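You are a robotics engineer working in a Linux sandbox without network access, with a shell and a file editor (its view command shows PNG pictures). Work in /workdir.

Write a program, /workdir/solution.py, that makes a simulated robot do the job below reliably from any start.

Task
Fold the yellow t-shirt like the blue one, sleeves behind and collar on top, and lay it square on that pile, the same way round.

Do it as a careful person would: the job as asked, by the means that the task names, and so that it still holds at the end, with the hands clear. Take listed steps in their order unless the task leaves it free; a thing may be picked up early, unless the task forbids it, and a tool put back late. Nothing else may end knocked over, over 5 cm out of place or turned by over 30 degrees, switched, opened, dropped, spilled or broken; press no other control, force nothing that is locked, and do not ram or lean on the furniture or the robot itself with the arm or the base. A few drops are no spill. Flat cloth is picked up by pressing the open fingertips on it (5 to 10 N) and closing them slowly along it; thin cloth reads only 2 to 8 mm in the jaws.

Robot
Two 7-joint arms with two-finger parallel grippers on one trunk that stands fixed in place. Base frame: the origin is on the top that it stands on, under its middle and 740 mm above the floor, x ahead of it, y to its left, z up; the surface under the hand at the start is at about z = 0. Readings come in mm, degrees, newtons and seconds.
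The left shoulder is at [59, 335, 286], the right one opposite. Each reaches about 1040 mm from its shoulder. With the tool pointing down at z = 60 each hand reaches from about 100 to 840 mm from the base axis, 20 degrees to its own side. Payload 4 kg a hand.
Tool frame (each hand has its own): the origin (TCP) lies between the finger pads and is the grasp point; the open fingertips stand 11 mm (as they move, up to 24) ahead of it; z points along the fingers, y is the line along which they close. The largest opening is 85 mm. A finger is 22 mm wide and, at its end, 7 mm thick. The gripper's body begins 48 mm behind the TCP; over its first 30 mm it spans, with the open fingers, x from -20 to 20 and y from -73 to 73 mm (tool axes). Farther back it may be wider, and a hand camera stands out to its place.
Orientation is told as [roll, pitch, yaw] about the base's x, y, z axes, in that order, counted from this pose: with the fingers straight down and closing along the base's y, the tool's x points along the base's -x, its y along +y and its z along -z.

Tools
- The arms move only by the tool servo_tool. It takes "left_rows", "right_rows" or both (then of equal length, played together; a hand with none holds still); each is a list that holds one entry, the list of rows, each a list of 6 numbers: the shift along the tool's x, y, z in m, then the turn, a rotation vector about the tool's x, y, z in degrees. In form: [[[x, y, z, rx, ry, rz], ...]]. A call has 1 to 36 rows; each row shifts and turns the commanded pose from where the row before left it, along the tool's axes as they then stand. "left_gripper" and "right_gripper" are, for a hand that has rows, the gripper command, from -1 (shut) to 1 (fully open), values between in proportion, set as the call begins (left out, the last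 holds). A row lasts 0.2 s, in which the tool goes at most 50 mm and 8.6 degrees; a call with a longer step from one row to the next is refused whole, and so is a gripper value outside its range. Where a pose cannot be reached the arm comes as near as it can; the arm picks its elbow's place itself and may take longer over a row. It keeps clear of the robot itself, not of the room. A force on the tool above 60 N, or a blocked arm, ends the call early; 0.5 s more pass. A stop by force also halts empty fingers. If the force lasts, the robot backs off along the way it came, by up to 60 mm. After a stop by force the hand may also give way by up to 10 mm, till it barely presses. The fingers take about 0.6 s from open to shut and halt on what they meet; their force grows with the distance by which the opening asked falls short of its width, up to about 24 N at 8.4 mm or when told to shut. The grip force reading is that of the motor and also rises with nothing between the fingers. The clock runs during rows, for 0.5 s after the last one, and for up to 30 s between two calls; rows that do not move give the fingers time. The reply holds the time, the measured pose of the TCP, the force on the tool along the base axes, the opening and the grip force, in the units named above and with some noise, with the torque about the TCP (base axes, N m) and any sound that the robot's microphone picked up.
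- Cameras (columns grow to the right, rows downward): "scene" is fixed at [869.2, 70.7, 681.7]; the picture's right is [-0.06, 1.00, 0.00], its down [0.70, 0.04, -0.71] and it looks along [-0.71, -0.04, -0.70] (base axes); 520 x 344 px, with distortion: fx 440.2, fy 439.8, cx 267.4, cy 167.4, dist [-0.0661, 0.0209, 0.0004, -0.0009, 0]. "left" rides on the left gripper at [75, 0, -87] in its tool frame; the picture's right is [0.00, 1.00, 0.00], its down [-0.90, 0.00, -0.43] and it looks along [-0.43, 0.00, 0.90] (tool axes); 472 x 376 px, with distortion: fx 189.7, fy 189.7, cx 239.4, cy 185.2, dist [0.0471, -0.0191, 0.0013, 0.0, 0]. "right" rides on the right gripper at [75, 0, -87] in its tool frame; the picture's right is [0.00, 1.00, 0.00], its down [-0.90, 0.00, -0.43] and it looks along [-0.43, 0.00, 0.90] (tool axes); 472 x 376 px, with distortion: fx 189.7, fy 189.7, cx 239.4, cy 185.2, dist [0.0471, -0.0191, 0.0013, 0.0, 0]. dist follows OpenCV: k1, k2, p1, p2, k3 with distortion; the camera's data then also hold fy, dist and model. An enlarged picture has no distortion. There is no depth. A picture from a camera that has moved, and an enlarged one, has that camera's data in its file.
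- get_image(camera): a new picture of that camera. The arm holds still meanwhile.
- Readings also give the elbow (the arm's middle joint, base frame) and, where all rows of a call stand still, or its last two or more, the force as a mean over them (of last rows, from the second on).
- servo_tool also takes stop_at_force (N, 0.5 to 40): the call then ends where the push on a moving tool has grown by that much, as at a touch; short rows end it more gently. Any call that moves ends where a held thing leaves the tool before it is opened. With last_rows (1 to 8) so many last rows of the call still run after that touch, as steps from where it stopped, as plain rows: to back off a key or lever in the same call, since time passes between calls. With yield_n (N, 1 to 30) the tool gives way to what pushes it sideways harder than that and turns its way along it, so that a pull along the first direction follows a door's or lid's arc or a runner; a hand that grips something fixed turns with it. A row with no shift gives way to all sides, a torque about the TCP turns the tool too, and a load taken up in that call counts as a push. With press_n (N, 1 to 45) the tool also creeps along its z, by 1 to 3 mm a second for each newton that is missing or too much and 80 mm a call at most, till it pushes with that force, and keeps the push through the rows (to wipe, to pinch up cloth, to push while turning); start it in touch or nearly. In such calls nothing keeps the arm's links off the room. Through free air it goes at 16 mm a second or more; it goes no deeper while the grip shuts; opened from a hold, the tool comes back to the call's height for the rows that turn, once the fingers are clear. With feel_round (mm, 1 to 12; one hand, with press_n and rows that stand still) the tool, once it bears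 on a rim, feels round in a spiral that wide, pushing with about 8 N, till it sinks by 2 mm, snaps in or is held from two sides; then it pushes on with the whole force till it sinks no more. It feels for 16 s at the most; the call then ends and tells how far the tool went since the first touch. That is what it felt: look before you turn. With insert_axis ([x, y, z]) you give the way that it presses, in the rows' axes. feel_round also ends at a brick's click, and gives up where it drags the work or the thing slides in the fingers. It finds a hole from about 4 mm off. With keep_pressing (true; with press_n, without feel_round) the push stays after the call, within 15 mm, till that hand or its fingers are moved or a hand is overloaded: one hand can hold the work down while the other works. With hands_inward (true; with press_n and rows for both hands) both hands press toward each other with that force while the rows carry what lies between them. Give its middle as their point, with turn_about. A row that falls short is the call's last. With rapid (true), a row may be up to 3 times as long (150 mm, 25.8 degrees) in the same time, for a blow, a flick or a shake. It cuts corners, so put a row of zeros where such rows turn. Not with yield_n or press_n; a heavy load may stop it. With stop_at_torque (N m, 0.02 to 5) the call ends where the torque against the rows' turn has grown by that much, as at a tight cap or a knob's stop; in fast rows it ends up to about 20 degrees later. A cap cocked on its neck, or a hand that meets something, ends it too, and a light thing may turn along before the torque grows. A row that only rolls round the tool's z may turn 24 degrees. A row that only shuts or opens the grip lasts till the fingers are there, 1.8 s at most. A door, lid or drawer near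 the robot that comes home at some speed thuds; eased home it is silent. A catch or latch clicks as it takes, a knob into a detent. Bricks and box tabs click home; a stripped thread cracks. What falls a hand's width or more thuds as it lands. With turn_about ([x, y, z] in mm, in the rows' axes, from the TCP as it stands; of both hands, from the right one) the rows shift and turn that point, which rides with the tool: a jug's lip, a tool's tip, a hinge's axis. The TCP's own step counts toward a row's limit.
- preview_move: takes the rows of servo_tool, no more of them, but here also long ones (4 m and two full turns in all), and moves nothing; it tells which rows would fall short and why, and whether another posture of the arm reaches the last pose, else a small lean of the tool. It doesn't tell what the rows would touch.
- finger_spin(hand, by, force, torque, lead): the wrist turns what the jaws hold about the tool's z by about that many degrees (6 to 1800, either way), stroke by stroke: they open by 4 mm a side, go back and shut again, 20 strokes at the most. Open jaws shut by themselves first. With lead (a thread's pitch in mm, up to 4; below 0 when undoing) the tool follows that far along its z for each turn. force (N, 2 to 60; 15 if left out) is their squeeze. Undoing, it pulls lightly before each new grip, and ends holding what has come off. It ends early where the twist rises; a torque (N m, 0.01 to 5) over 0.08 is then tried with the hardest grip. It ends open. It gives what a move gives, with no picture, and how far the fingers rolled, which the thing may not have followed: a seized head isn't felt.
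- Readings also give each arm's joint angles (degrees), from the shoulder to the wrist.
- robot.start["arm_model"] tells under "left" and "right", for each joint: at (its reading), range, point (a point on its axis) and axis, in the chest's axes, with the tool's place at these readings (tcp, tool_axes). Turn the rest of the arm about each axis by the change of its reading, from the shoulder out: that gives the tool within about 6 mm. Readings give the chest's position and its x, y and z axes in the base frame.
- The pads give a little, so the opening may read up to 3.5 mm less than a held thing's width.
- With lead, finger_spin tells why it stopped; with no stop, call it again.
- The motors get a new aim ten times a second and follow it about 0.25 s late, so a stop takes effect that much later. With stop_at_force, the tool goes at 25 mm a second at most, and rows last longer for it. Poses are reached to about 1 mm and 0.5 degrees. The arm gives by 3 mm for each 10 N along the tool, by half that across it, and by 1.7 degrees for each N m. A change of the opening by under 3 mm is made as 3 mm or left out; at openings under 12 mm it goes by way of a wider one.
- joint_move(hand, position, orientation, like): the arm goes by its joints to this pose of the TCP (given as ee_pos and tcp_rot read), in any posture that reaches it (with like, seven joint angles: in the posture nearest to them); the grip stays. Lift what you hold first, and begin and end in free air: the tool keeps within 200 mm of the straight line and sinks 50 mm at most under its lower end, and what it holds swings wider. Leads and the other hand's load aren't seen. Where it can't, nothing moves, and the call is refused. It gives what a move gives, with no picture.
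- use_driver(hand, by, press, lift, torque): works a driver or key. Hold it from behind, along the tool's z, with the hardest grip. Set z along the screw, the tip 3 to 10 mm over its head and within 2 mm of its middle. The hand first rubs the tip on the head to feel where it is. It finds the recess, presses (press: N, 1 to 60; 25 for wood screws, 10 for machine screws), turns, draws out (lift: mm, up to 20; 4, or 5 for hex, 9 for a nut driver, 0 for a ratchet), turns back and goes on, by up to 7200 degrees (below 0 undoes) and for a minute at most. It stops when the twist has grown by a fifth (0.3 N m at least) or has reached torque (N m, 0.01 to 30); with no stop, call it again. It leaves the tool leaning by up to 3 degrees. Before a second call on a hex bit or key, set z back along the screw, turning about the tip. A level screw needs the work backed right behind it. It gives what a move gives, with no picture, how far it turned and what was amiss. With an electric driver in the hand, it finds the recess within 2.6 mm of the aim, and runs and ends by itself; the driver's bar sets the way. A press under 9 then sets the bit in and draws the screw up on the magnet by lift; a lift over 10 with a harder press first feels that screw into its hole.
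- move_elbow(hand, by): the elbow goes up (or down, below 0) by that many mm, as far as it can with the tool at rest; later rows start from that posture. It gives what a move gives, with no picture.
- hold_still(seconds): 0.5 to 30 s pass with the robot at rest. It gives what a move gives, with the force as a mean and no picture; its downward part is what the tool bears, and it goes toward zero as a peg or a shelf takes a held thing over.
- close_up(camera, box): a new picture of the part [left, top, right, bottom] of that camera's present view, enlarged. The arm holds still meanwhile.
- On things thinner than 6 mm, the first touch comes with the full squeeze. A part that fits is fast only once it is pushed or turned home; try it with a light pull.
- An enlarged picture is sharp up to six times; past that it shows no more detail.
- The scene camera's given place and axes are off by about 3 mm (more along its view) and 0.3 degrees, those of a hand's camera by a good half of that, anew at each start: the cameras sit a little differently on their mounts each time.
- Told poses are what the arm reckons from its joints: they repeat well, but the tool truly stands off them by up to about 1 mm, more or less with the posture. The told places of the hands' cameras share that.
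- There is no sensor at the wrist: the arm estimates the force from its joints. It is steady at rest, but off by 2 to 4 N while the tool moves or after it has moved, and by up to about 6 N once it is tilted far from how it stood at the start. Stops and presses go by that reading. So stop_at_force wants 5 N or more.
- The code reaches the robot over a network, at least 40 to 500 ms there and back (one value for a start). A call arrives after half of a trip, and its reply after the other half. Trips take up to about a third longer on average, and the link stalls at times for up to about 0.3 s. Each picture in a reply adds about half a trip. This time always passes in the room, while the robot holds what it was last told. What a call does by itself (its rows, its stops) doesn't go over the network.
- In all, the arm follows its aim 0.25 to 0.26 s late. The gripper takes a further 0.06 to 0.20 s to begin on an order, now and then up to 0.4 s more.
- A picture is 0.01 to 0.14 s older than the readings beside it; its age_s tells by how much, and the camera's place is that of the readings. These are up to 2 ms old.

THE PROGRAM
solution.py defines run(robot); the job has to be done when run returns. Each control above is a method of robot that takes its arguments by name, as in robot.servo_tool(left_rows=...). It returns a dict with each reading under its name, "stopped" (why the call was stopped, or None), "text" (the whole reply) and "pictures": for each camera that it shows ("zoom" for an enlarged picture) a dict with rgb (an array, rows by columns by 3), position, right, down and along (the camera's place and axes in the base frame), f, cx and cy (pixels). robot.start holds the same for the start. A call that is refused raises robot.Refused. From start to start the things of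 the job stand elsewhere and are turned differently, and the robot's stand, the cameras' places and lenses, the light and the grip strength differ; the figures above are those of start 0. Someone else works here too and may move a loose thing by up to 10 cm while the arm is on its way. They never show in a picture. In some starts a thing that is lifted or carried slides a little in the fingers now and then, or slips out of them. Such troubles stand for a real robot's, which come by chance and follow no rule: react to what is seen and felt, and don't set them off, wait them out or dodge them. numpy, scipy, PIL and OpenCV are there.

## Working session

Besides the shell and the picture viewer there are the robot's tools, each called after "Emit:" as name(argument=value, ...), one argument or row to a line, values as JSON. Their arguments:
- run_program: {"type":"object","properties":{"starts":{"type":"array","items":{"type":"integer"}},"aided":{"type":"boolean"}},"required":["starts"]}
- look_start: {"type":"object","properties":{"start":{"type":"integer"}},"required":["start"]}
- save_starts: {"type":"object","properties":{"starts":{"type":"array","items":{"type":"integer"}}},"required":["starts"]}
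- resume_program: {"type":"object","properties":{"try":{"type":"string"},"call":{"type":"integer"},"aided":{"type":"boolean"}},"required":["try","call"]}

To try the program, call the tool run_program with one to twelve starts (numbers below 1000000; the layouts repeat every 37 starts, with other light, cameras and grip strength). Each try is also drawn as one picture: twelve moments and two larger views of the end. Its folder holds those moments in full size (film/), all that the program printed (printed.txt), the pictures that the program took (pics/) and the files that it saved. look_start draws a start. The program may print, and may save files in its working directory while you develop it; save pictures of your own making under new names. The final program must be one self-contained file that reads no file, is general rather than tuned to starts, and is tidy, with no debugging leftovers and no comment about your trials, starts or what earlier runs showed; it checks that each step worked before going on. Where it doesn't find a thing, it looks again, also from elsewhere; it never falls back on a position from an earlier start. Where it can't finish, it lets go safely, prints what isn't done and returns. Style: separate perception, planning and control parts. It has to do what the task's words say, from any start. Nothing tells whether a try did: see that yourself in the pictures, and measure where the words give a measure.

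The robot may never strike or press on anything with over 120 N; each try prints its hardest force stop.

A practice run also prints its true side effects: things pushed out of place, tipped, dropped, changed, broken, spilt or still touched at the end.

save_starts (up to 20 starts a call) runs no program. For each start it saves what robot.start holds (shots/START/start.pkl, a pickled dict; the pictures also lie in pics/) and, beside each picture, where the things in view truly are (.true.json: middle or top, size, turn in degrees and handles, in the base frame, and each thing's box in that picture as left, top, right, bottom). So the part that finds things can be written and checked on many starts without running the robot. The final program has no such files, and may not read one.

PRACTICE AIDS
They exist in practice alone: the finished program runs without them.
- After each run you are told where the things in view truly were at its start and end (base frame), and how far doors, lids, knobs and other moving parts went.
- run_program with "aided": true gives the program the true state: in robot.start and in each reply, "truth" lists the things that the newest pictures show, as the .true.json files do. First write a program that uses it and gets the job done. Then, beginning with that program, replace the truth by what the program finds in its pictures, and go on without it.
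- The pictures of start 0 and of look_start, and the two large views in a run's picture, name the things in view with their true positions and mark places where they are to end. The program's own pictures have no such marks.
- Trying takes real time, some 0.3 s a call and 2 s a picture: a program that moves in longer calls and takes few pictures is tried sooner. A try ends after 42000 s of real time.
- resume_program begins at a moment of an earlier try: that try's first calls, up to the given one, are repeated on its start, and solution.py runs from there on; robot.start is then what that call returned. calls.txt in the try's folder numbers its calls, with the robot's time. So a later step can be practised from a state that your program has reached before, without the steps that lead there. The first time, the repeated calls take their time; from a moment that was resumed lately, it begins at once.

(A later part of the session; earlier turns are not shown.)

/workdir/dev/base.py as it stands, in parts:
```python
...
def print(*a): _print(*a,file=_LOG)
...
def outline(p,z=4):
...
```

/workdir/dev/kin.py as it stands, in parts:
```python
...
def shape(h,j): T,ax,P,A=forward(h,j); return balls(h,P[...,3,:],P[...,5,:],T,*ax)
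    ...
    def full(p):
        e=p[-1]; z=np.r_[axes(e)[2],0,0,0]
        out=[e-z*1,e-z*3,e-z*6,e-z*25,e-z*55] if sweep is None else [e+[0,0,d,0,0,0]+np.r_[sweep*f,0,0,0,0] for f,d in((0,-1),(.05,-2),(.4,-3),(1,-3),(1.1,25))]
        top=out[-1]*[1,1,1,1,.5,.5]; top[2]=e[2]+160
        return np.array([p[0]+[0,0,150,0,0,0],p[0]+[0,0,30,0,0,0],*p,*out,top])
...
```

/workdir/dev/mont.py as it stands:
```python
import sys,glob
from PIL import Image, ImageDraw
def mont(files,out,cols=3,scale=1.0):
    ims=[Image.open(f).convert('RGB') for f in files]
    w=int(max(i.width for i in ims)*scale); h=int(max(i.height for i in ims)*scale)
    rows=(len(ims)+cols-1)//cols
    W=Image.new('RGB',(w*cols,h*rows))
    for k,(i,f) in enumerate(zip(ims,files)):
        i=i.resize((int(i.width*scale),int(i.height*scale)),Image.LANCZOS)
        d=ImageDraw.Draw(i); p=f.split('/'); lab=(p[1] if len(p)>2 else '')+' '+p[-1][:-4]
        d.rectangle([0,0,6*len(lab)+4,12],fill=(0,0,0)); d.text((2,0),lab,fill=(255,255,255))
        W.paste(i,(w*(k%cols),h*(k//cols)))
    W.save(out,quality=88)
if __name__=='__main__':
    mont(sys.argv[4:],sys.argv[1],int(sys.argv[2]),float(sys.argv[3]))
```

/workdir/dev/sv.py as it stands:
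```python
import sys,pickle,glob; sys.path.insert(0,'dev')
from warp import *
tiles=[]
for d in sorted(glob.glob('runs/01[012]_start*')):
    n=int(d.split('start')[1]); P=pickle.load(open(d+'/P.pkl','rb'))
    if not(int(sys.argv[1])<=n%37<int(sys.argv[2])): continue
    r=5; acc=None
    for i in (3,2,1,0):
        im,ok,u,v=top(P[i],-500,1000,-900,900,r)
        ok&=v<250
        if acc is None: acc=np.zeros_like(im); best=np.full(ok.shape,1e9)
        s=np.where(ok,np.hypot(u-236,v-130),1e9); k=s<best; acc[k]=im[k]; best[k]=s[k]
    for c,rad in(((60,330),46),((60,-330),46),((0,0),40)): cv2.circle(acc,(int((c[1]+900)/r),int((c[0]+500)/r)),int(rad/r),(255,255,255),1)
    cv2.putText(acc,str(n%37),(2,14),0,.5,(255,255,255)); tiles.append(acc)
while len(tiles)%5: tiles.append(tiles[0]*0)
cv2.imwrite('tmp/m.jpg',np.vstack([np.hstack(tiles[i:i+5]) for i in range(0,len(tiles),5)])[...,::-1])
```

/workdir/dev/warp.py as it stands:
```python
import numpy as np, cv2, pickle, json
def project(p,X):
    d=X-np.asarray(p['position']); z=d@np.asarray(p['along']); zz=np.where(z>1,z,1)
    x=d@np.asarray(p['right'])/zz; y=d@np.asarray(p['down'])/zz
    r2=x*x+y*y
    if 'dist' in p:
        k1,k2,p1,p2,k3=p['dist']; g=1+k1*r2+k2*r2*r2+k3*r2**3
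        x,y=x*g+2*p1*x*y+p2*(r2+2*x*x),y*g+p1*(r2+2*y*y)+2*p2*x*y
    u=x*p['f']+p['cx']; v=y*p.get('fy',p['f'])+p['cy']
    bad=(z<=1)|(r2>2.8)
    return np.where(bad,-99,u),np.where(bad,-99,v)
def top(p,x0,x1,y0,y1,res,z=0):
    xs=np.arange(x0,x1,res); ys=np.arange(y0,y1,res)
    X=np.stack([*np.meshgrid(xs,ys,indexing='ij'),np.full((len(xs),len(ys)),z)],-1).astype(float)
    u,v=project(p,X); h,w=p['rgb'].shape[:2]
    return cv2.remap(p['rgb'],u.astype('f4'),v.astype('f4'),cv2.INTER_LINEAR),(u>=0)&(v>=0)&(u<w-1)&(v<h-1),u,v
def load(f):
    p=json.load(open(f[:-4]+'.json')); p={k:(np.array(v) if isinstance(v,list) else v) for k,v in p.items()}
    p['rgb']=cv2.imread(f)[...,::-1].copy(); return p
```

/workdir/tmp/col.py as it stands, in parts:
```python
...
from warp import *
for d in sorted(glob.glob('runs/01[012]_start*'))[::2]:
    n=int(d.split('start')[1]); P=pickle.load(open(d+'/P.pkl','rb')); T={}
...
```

View /workdir/tmp/m.jpg

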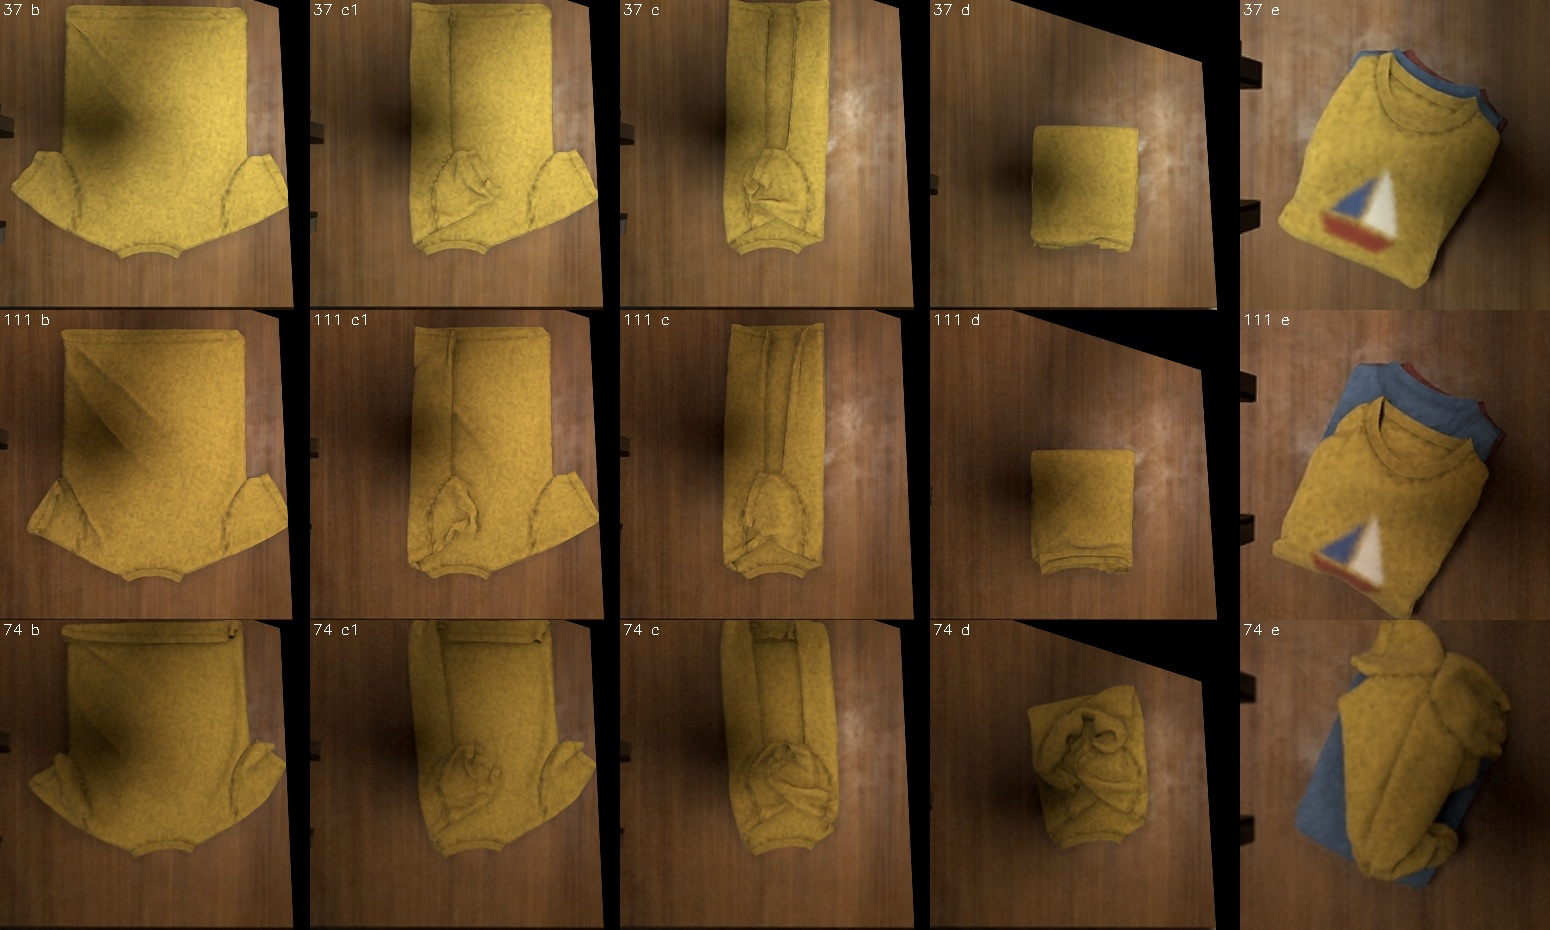

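View /workdir/start0/pics/000_scene.png

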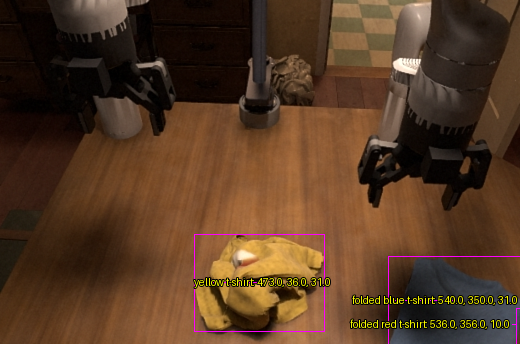

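```bash
cd /workdir; python3 dev/sv.py 0 20; cp tmp/m.jpg tmp/m1.jpg; python3 dev/sv.py 20 37; cp tmp/m.jpg tmp/m2.jpg
```

```text
(no output)
```

View /workdir/tmp/m1.jpg

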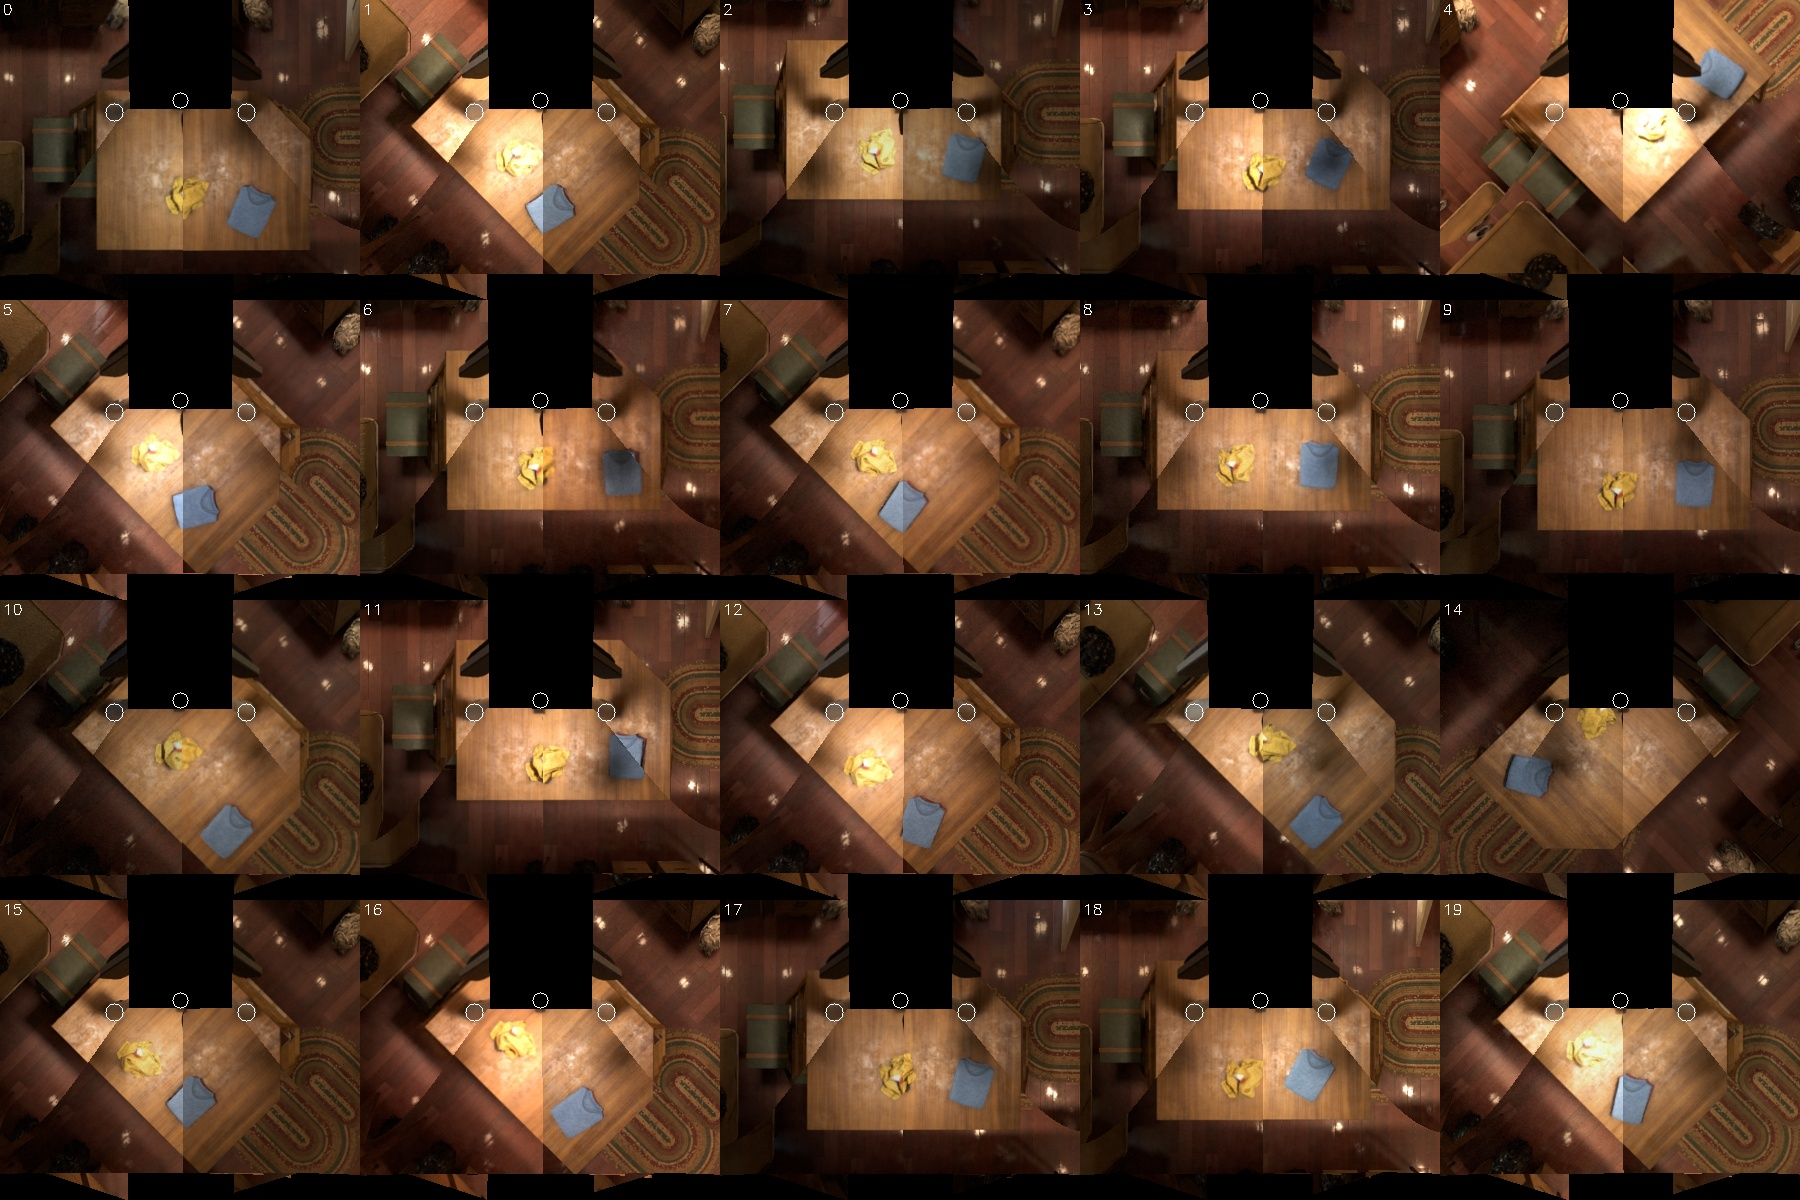

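View /workdir/tmp/m2.jpg

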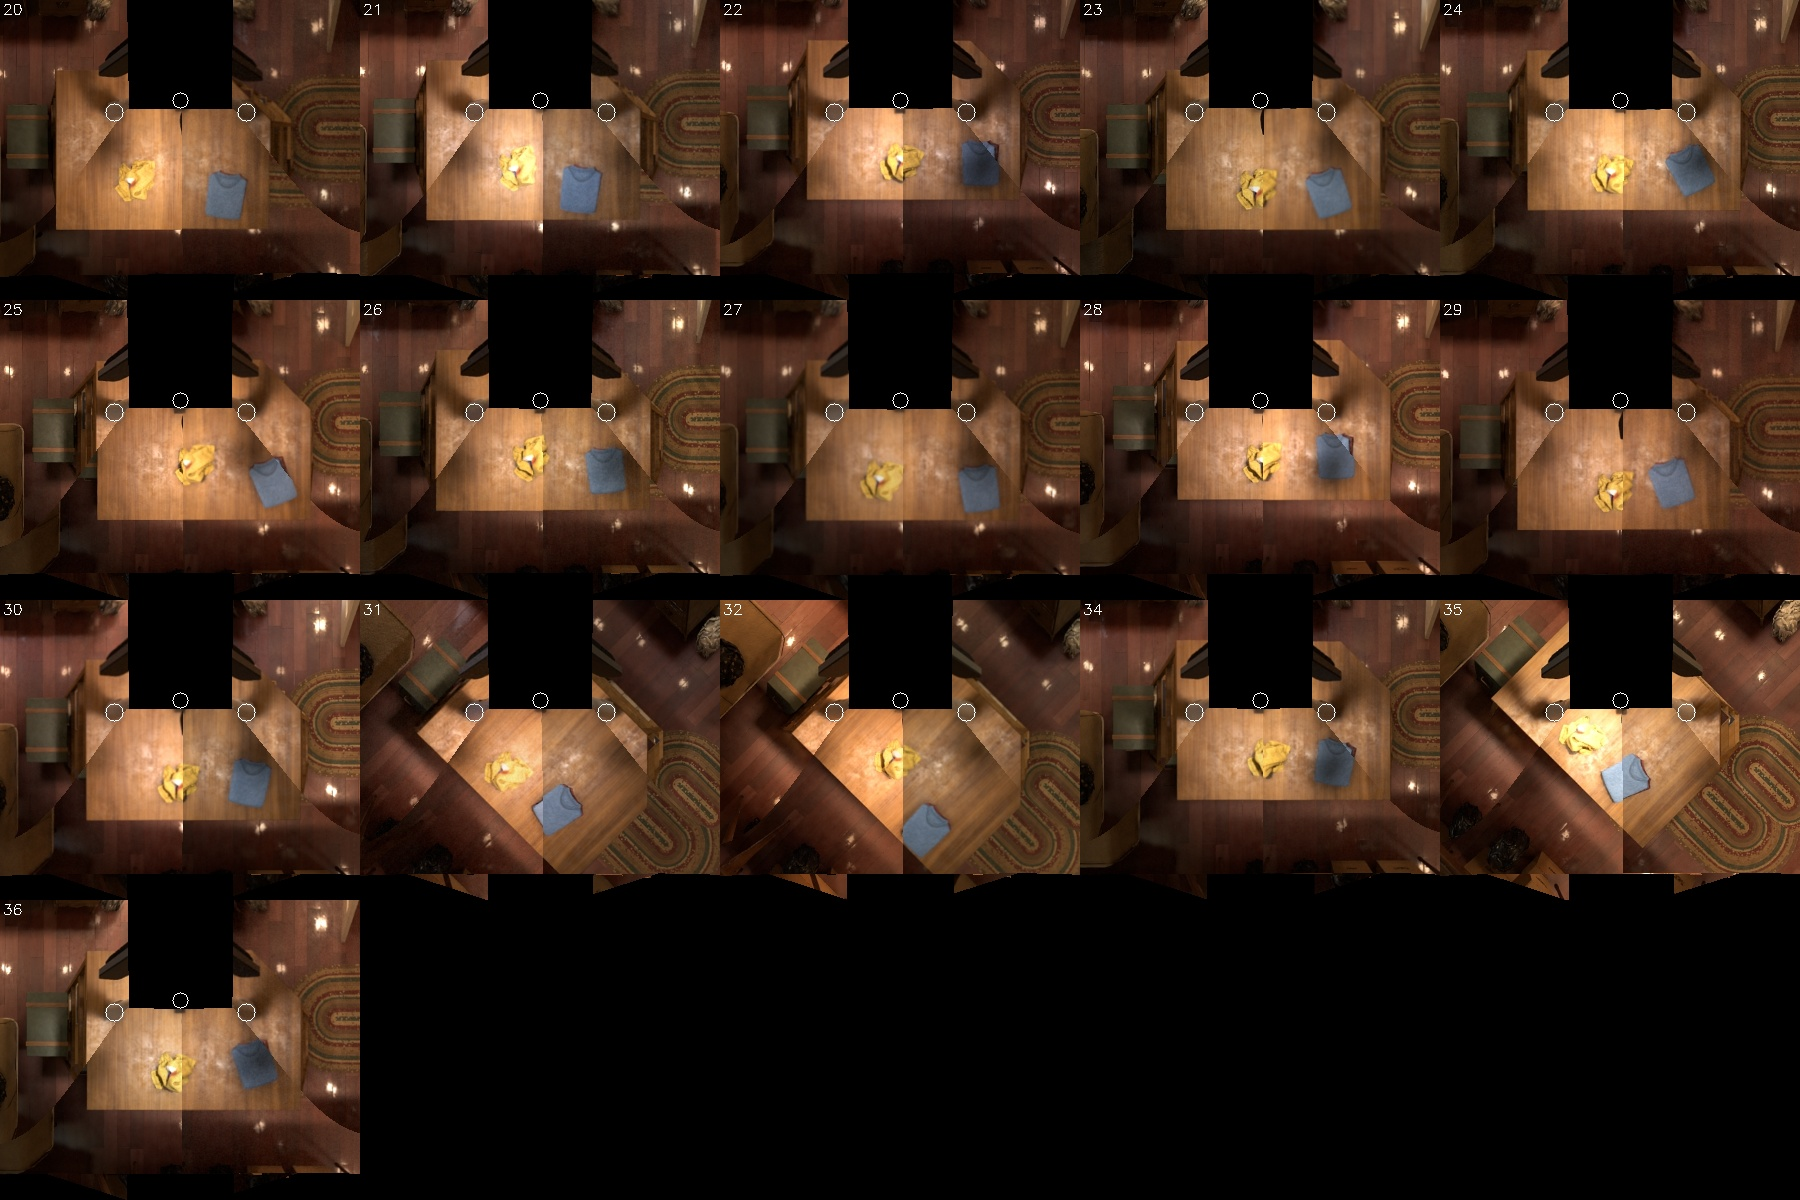

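```bash
cd /workdir; python3 dev/mont.py tmp/m.jpg 4 0.85 runs/015_start37/pics/{008_scene,022_left,023_zoom,064_left,065_zoom,079_left,080_zoom,084_zoom}.png; cat runs/015_start37/pics/023_zoom.json; cat dev/s1.py
```

```text
{"position": [437.8, 31.3, 519.3], "right": [0.9885, 0.0023, 0.1511], "down": [-0.0639, -0.8998, 0.4316], "along": [0.137, -0.4363, -0.8893], "f": 294.3, "cx": 235.0, "cy": 280.9, "age_s": 0.021}def run(robot):
    b=Bot(robot); P=[]
    def shot():
        print('J',*[(b.last[h+'_joint angles'],b.last[h+'_elbow']) for h in HANDS])
        for h in HANDS: P.append(b.pic(h))
    b.go(dict(left=[300,230,560,0,20,0],right=[300,-230,560,0,20,0],turn=24,step=140),rapid=True); shot()
    b.go(dict(left=[130,620,520,90,0,10],right=[130,-620,520,-90,0,-10],turn=24,step=140),rapid=True); shot()
    pickle.dump(P,open('P.pkl','wb'))
```

View /workdir/tmp/m.jpg

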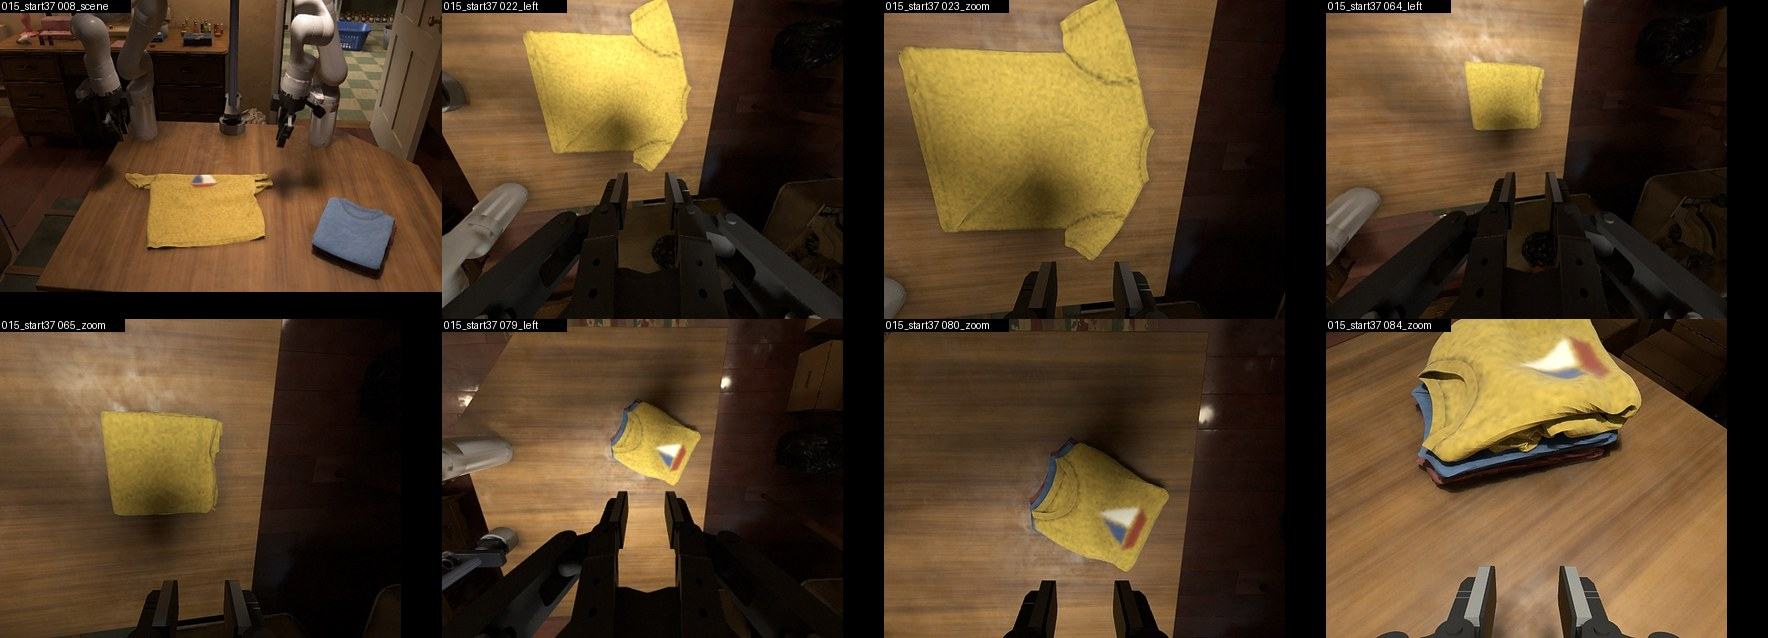

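```bash
cd /workdir; mkdir -p src; cat > src/00_head.py <<'EOF'
"""Fold the yellow t-shirt and lay it square on the pile of folded shirts.

The shirt is spread out, laid face down, folded at both sides and in half, and
turned over on to the pile. Every step starts from a new look at the shirt.
Lengths are in mm and angles in degrees, in the robot's base frame.
"""
from dataclasses import dataclass

import cv2
import numpy as np
from scipy.spatial.transform import Rotation

HANDS = ("left", "right")

# Half the outline of the flat shirt: (across from the middle, along from the neck).
HALF_PATTERN = np.array([(52, 0), (140, 45), (238, 102), (205, 178), (158, 178), (158, 438)], float)
PATTERN = np.vstack([HALF_PATTERN, HALF_PATTERN[::-1] * (-1, 1)])
BODY_WIDTH, BODY_LENGTH, SLEEVE_SPAN = 316.0, 438.0, 476.0
FOLDED_WIDTH, FOLDED_LENGTH, PILE_HEIGHT = 189.0, 229.0, 42.0

# Where the robot stands on the table: middle and radius of its three feet.
FEET = (((59, 335), 50), ((59, -335), 50), ((0, 0), 45))


# ================================================================ geometry

def length(v):
    return np.sqrt((v * v).sum(-1, keepdims=True))


def dot(a, b):
    return (a * b).sum(-1, keepdims=True)


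def unit(v):
    return v / np.maximum(length(v), 1e-9)


def distance(a, b):
    return float(np.linalg.norm(np.subtract(a, b)))


def left_of(v):
    return np.stack([-v[..., 1], v[..., 0]], -1)


def direction(angle):
    return np.stack([np.cos(np.radians(angle)), np.sin(np.radians(angle))], -1)


def bearing(v):
    return np.degrees(np.arctan2(v[..., 1], v[..., 0]))


def nearest_turn(angle, reference):
    return angle + 360 * np.round((reference - angle) / 360)


@dataclass
class Frame:
    """Axes of a shirt on the table: v runs from the neck to the hem, u across."""
    origin: np.ndarray
    angle: float

    @property
    def v(self):
        return direction(self.angle)

    @property
    def u(self):
        return left_of(self.v)

    def world(self, uv):
        return self.origin + np.asarray(uv, float) @ np.array([self.u, self.v])

    def local(self, xy):
        return (xy - self.origin) @ np.array([self.u, self.v]).T

    def moved(self, u, v, turn=0.0):
        return Frame(self.world((u, v)), self.angle + turn)

EOF
cat > src/10_see.py <<'EOF'

# ================================================================ perception

def project(picture, points):
    """Pixel columns and rows of points; far outside the picture where they are not in view."""
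    ray = points - np.asarray(picture["position"])
    depth = ray @ np.asarray(picture["along"])
    x, y = (ray @ np.asarray(picture[axis]) / np.maximum(depth, 1) for axis in ("right", "down"))
    r2 = x * x + y * y
    k1, k2, p1, p2, k3 = picture.get("dist", (0,) * 5)
    gain = 1 + k1 * r2 + k2 * r2 ** 2 + k3 * r2 ** 3
    column = (x * gain + 2 * p1 * x * y + p2 * (r2 + 2 * x * x)) * picture["f"] + picture["cx"]
    row = (y * gain + p1 * (r2 + 2 * y * y) + 2 * p2 * x * y) * picture.get("fy", picture["f"]) + picture["cy"]
    unseen = (depth <= 1) | (r2 > 2.8)
    return np.where(unseen, -999, column), np.where(unseen, -999, row)


def at_height(xy, height):
    return np.concatenate([xy, np.full(xy.shape[:-1] + (1,), float(height))], -1)


def spread(mask, cells):
    """The mask grown, or shrunk for a negative number, by so many cells."""
    disc = cv2.getStructuringElement(cv2.MORPH_ELLIPSE, (2 * abs(int(cells)) + 1,) * 2)
    return (cv2.dilate if cells > 0 else cv2.erode)(mask.astype(np.uint8), disc) > 0


class Grid:
    """A square of the table top, cut into cells."""

    def __init__(self, centre, radius, cell):
        self.corner, self.cell = np.asarray(centre, float) - radius, cell
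        steps = np.arange(int(2 * radius / cell)) * cell
        self.points = self.corner + np.stack(np.meshgrid(steps, steps), -1)

    def sample(self, picture, height):
        """The picture as seen from above on a level plane, and which cells it covers."""
        column, row = project(picture, at_height(self.points, height))
        rows, columns = picture["rgb"].shape[:2]
        seen = (column >= 1) & (column < columns - 2) & (row >= 1) & (row < picture.get("free_rows", rows) - 2)
        rgb = cv2.remap(picture["rgb"].astype(np.float32), column.astype(np.float32), row.astype(np.float32),
                        cv2.INTER_LINEAR, borderMode=cv2.BORDER_REPLICATE)
        return rgb, seen

    def fill(self, polygon):
        mask = np.zeros(self.points.shape[:2], np.uint8)
        cells = np.round((polygon - self.corner) / self.cell * 16).astype(np.int32)
        return cv2.fillPoly(mask, [cells], 1, shift=4) > 0

    def outlines(self, mask):
        """Outlines of the patches in a mask, the largest first."""
        found = cv2.findContours(mask.astype(np.uint8), cv2.RETR_EXTERNAL, cv2.CHAIN_APPROX_NONE)[0]
        return [c[:, 0] * self.cell + self.corner for c in sorted(found, key=cv2.contourArea, reverse=True)]

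    def read(self, values, xy):
        cells = np.clip(np.round((xy - self.corner) / self.cell).astype(int), 0, len(values) - 1)
        return values[cells[..., 1], cells[..., 0]]


def area(outline):
    return cv2.contourArea(outline.astype(np.float32))


def middle(outline):
    m = cv2.moments(outline.astype(np.float32))
    return np.array([m["m10"], m["m01"]]) / m["m00"] if m["m00"] else outline.mean(0)


class Colours:
    """Cloth colours in a top view, judged against the table's colour in the same view."""

    def __init__(self, rgb, region):
        red, green, blue = np.moveaxis(np.log(cv2.GaussianBlur(rgb, (0, 0), 0.9) + 4), -1, 0)
        self.brightness = green
        self.yellowness, self.blueness = 2 * green - red - blue, blue - red
        lit = region & (red > np.log(22)) & (self.blueness < -0.3)
        if lit.sum() < 50:
            lit = np.ones_like(region)
        wood = lit & (self.yellowness < np.percentile(self.yellowness[lit], 25) + 0.3)
        for _ in range(2):
            wood = lit & (self.yellowness < np.median(self.yellowness[wood]) + 0.24)
        self.yellowness = self.yellowness - np.median(self.yellowness[wood])
        self.blueness = self.blueness - np.median(self.blueness[wood])
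        self.brightness = self.brightness - np.median(green[wood])
        self.yellow = region & (self.yellowness > 0.24) & (self.blueness < 0.15) & (self.brightness > -1.3)
        self.blue = region & (self.blueness > 0.75) & (self.brightness > -1.3)


def edge_points(picture):
    """Where rays from the middle of the work place first step from the table down to the darker floor."""
    grid = Grid((350, 0), 850, 4.0)
    rgb, seen = grid.sample(picture, 0)
    colours = Colours(rgb, seen & (length(grid.points - (300, 0))[..., 0] < 330))
    cloth = (colours.yellowness > 0.24) & (colours.brightness > -0.4) | (colours.blueness > 0.6) & (colours.brightness > -0.8)
    cloth = spread(spread(cloth, -3), 9)
    usable = spread(seen, -4) & (grid.points[..., 0] > 30)
    for foot, radius in FEET:
        usable &= length(grid.points - foot)[..., 0] > radius + 50
    radii = np.arange(0, 900, 2.0)
    points = []
    for start in ((200, 0), (200, 150), (200, -150)):
        rays = start + direction(np.arange(-115, 116, 2.0))[:, None] * radii[:, None]
        level = grid.read(colours.brightness, rays)
        step = np.zeros_like(level)
        step[:, 5:-5] = level[:, :-10] - level[:, 10:]
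        step *= grid.read(usable & ~cloth, rays)
        for ray, drop in zip(rays, step):
            first = np.argmax(drop > 0.42)
            if first:
                near = slice(max(first - 4, 0), first + 12)
                weight = np.maximum(drop[near] - 0.2, 0) ** 2
                points.append(weight @ ray[near] / weight.sum())
    return np.array(points).reshape(-1, 2)


def find_table(pictures):
    """The convex outline of the table ahead of the robot, from straight runs of edge points."""
    points = np.vstack([edge_points(p) for p in pictures])
    polygon = np.array([(-40, -850), (1000, -850), (1000, 850), (-40, 850)], np.float32)
    normals = direction(np.arange(-150, 151, 1.0))
    unused, edges = np.ones(len(points), bool), 0
    for _ in range(10):
        if unused.sum() < 12:
            break
        reach = points[unused] @ normals.T
        votes = np.array([np.convolve(np.histogram(r, 250, (0, 1000))[0], np.ones(3), "same") for r in reach.T])
        best, cell = np.unravel_index(votes.argmax(), votes.shape)
        if votes[best, cell] < 12:
            break
        on_line = points[unused][abs(reach[:, best] - cell * 4 - 2) < 8]
        centre = on_line.mean(0)
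        normal = np.linalg.svd(on_line - centre, full_matrices=False)[2][1]
        normal *= np.sign(normal @ normals[best])
        beyond = (points - centre) @ normal
        holds_feet = all((foot - centre) @ normal < 0 for foot, _ in FEET)
        if holds_feet and np.ptp(on_line @ left_of(normal)) > 90 and (beyond[~unused] > 25).sum() < 0.3 * len(on_line):
            sheet = centre + np.array([(0, -3000), (0, 3000), (-3000, 3000), (-3000, -3000)]) @ [normal, left_of(normal)]
            polygon = cv2.intersectConvexConvex(polygon, sheet.astype(np.float32))[1][:, 0]
            unused &= beyond < -8
            edges += 1
        else:
            points, unused = points[abs(beyond) > 8], unused[abs(beyond) > 8]
    return polygon.astype(float) if edges >= 2 else None
EOF
cat > dev/t_table.py <<'EOF'
import sys,pickle,glob,time
exec(open('src/00_head.py').read()+open('src/10_see.py').read())
tiles=[]
for d in sorted(glob.glob('runs/01[012]_start*')):
    n=int(d.split('start')[1]); P=pickle.load(open(d+'/P.pkl','rb'))[:2]
    if not(int(sys.argv[1])<=n%37<int(sys.argv[2])): continue
    for p in P: p['free_rows']=205
    t=time.time(); T=find_table(P); t=time.time()-t
    g=Grid((350,0),800,5.); a=g.sample(P[0],0)[0]; b=g.sample(P[1],0)[0]; im=np.where((g.points[...,1:]>0),a,b).astype('u1').copy()
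    c=lambda q:((q-g.corner)/5).astype(int)
    for p,col in zip(P,((0,255,0),(0,255,255))):
        for q in edge_points(p): cv2.circle(im,tuple(c(q).tolist()),1,col,-1)
    if T is not None: cv2.polylines(im,[c(T)],True,(255,0,255),1)
    im=im[:,70:290].copy(); cv2.putText(im,str(n%37),(2,14),0,.5,(255,255,255)); tiles.append(im)
while len(tiles)%9: tiles.append(tiles[0]*0)
cv2.imwrite('tmp/m.jpg',np.vstack([np.hstack(tiles[i:i+9]) for i in range(0,len(tiles),9)])[...,::-1]); print(t)
EOF
python3 dev/t_table.py 0 37
```

```text
0.18264198303222656
```

View /workdir/tmp/m.jpg

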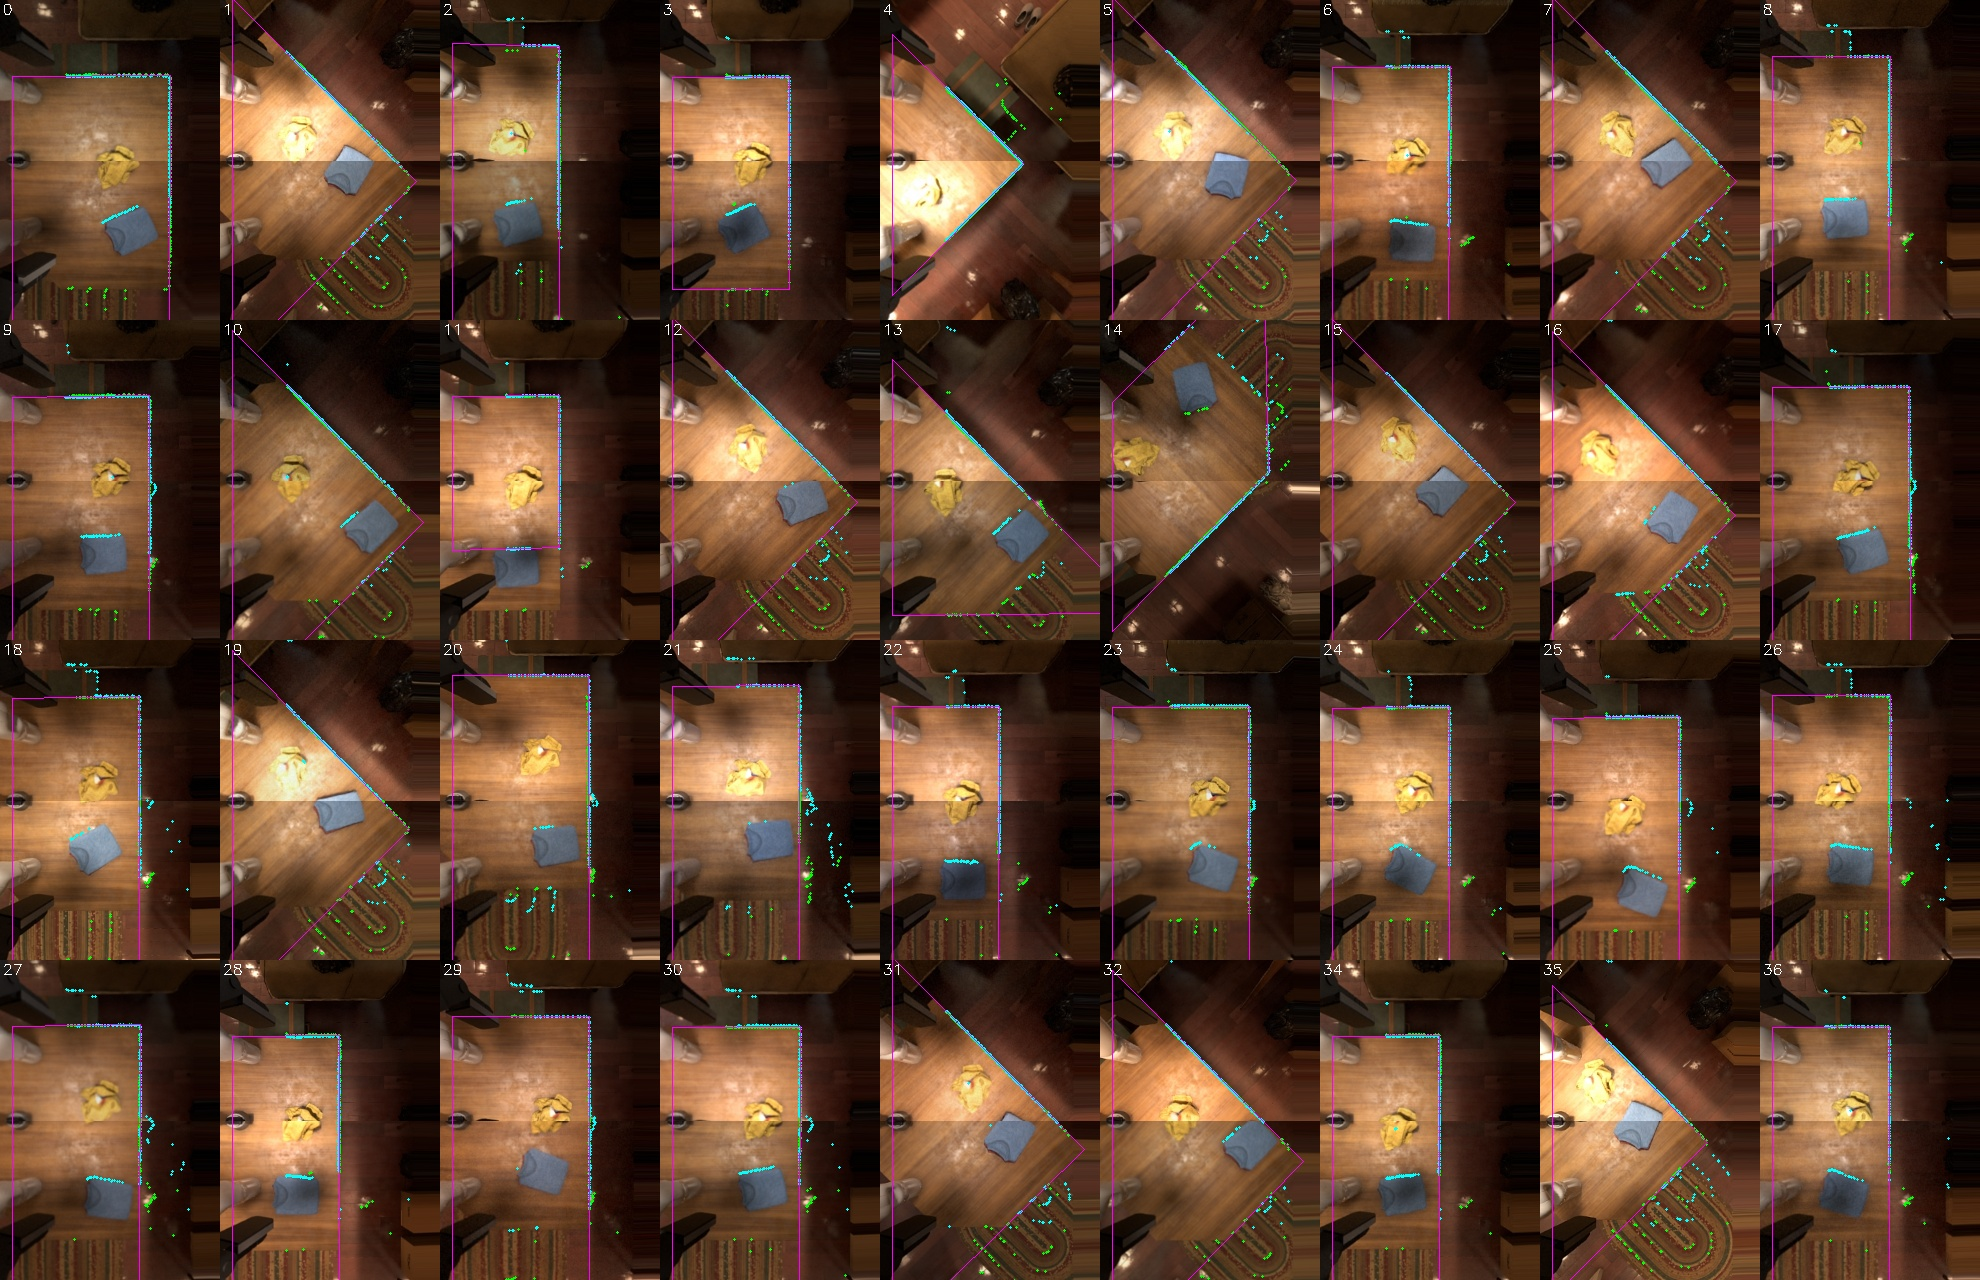

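```bash
cd /workdir; python3 - <<'EOF'
s=open('src/10_see.py').read()
i=s.index('def edge_points(')
s=s[:i]+'''def find_table(pictures):
    """The convex outline of the table ahead of the robot, or None.

    Seen from above on the table's plane, its edges lie alike in two pictures
    from different places, while the lines of the floor do not.
    """
    grid = Grid((350, 0), 850, 4.0)
    slopes, usable = [], grid.points[..., 0] > 40
    for picture in pictures:
        rgb, seen = grid.sample(picture, 0)
        level = np.log(rgb[..., 0] + rgb[..., 1] + 16)
        level = cv2.GaussianBlur(level, (0, 0), 1.3) - cv2.GaussianBlur(level, (0, 0), 7)
        slopes.append(-np.stack(np.gradient(level)[::-1], -1))
        usable &= spread(seen, -3)
    polygon = np.array([(-40, -850), (1000, -850), (1000, 850), (-40, 850)], np.float32)
    lines = []
    for normal in direction(np.arange(-150, 151, 1.0)):
        steps = np.minimum(*(slope @ normal - abs(slope @ left_of(normal)) for slope in slopes))
        edge = usable & (steps > 0.008)
        votes = np.histogram(grid.points[edge] @ normal, 250, (0, 1000), weights=np.sqrt(steps[edge]))[0]
        votes = np.convolve(votes, (1, 2, 1), "same")
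        peaks = np.flatnonzero((votes > 12) & (votes >= np.roll(votes, 1)) & (votes > np.roll(votes, -1)))
        for peak in peaks:
            centre = normal * (peak * 4 + 2)
            if all((foot - centre) @ normal < -radius / 2 for foot, radius in FEET):
                along = centre + left_of(normal) * np.arange(-1000, 1000, 8.0)[:, None]
                along = along[grid.read(usable, along)]
                lines.append((votes[peak], centre, normal, along, grid.read(edge, along)))
    lines.sort(key=lambda line: -line[0])
    edges = []
    for share in (0.6, 0.5, 0.4):
        for _, centre, normal, along, on_edge in lines:
            inside = np.ones(len(along), bool)
            for other_centre, other_normal in edges:
                inside &= (along - other_centre) @ other_normal < -12
            if (on_edge & inside).sum() >= 14 and on_edge[inside].mean() > share:
                edges.append((centre, normal))
    for centre, normal in edges:
        sheet = centre + np.array([(0, -3000), (0, 3000), (-3000, 3000), (-3000, -3000)]) @ [normal, left_of(normal)]
        polygon = cv2.intersectConvexConvex(polygon, sheet.astype(np.float32))[1][:, 0]
    return polygon.astype(float) if len(edges) >= 2 else None
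'''
open('src/10_see.py','w').write(s)
s=open('dev/t_table.py').read()
s=s.replace('''    for p,col in zip(P,((0,255,0),(0,255,255))):
        for q in edge_points(p): cv2.circle(im,tuple(c(q).tolist()),1,col,-1)
''','').replace('(255,0,255)','(0,255,255)')
open('dev/t_table.py','w').write(s)
EOF
python3 dev/t_table.py 0 37
```

```text
0.7076878547668457
```

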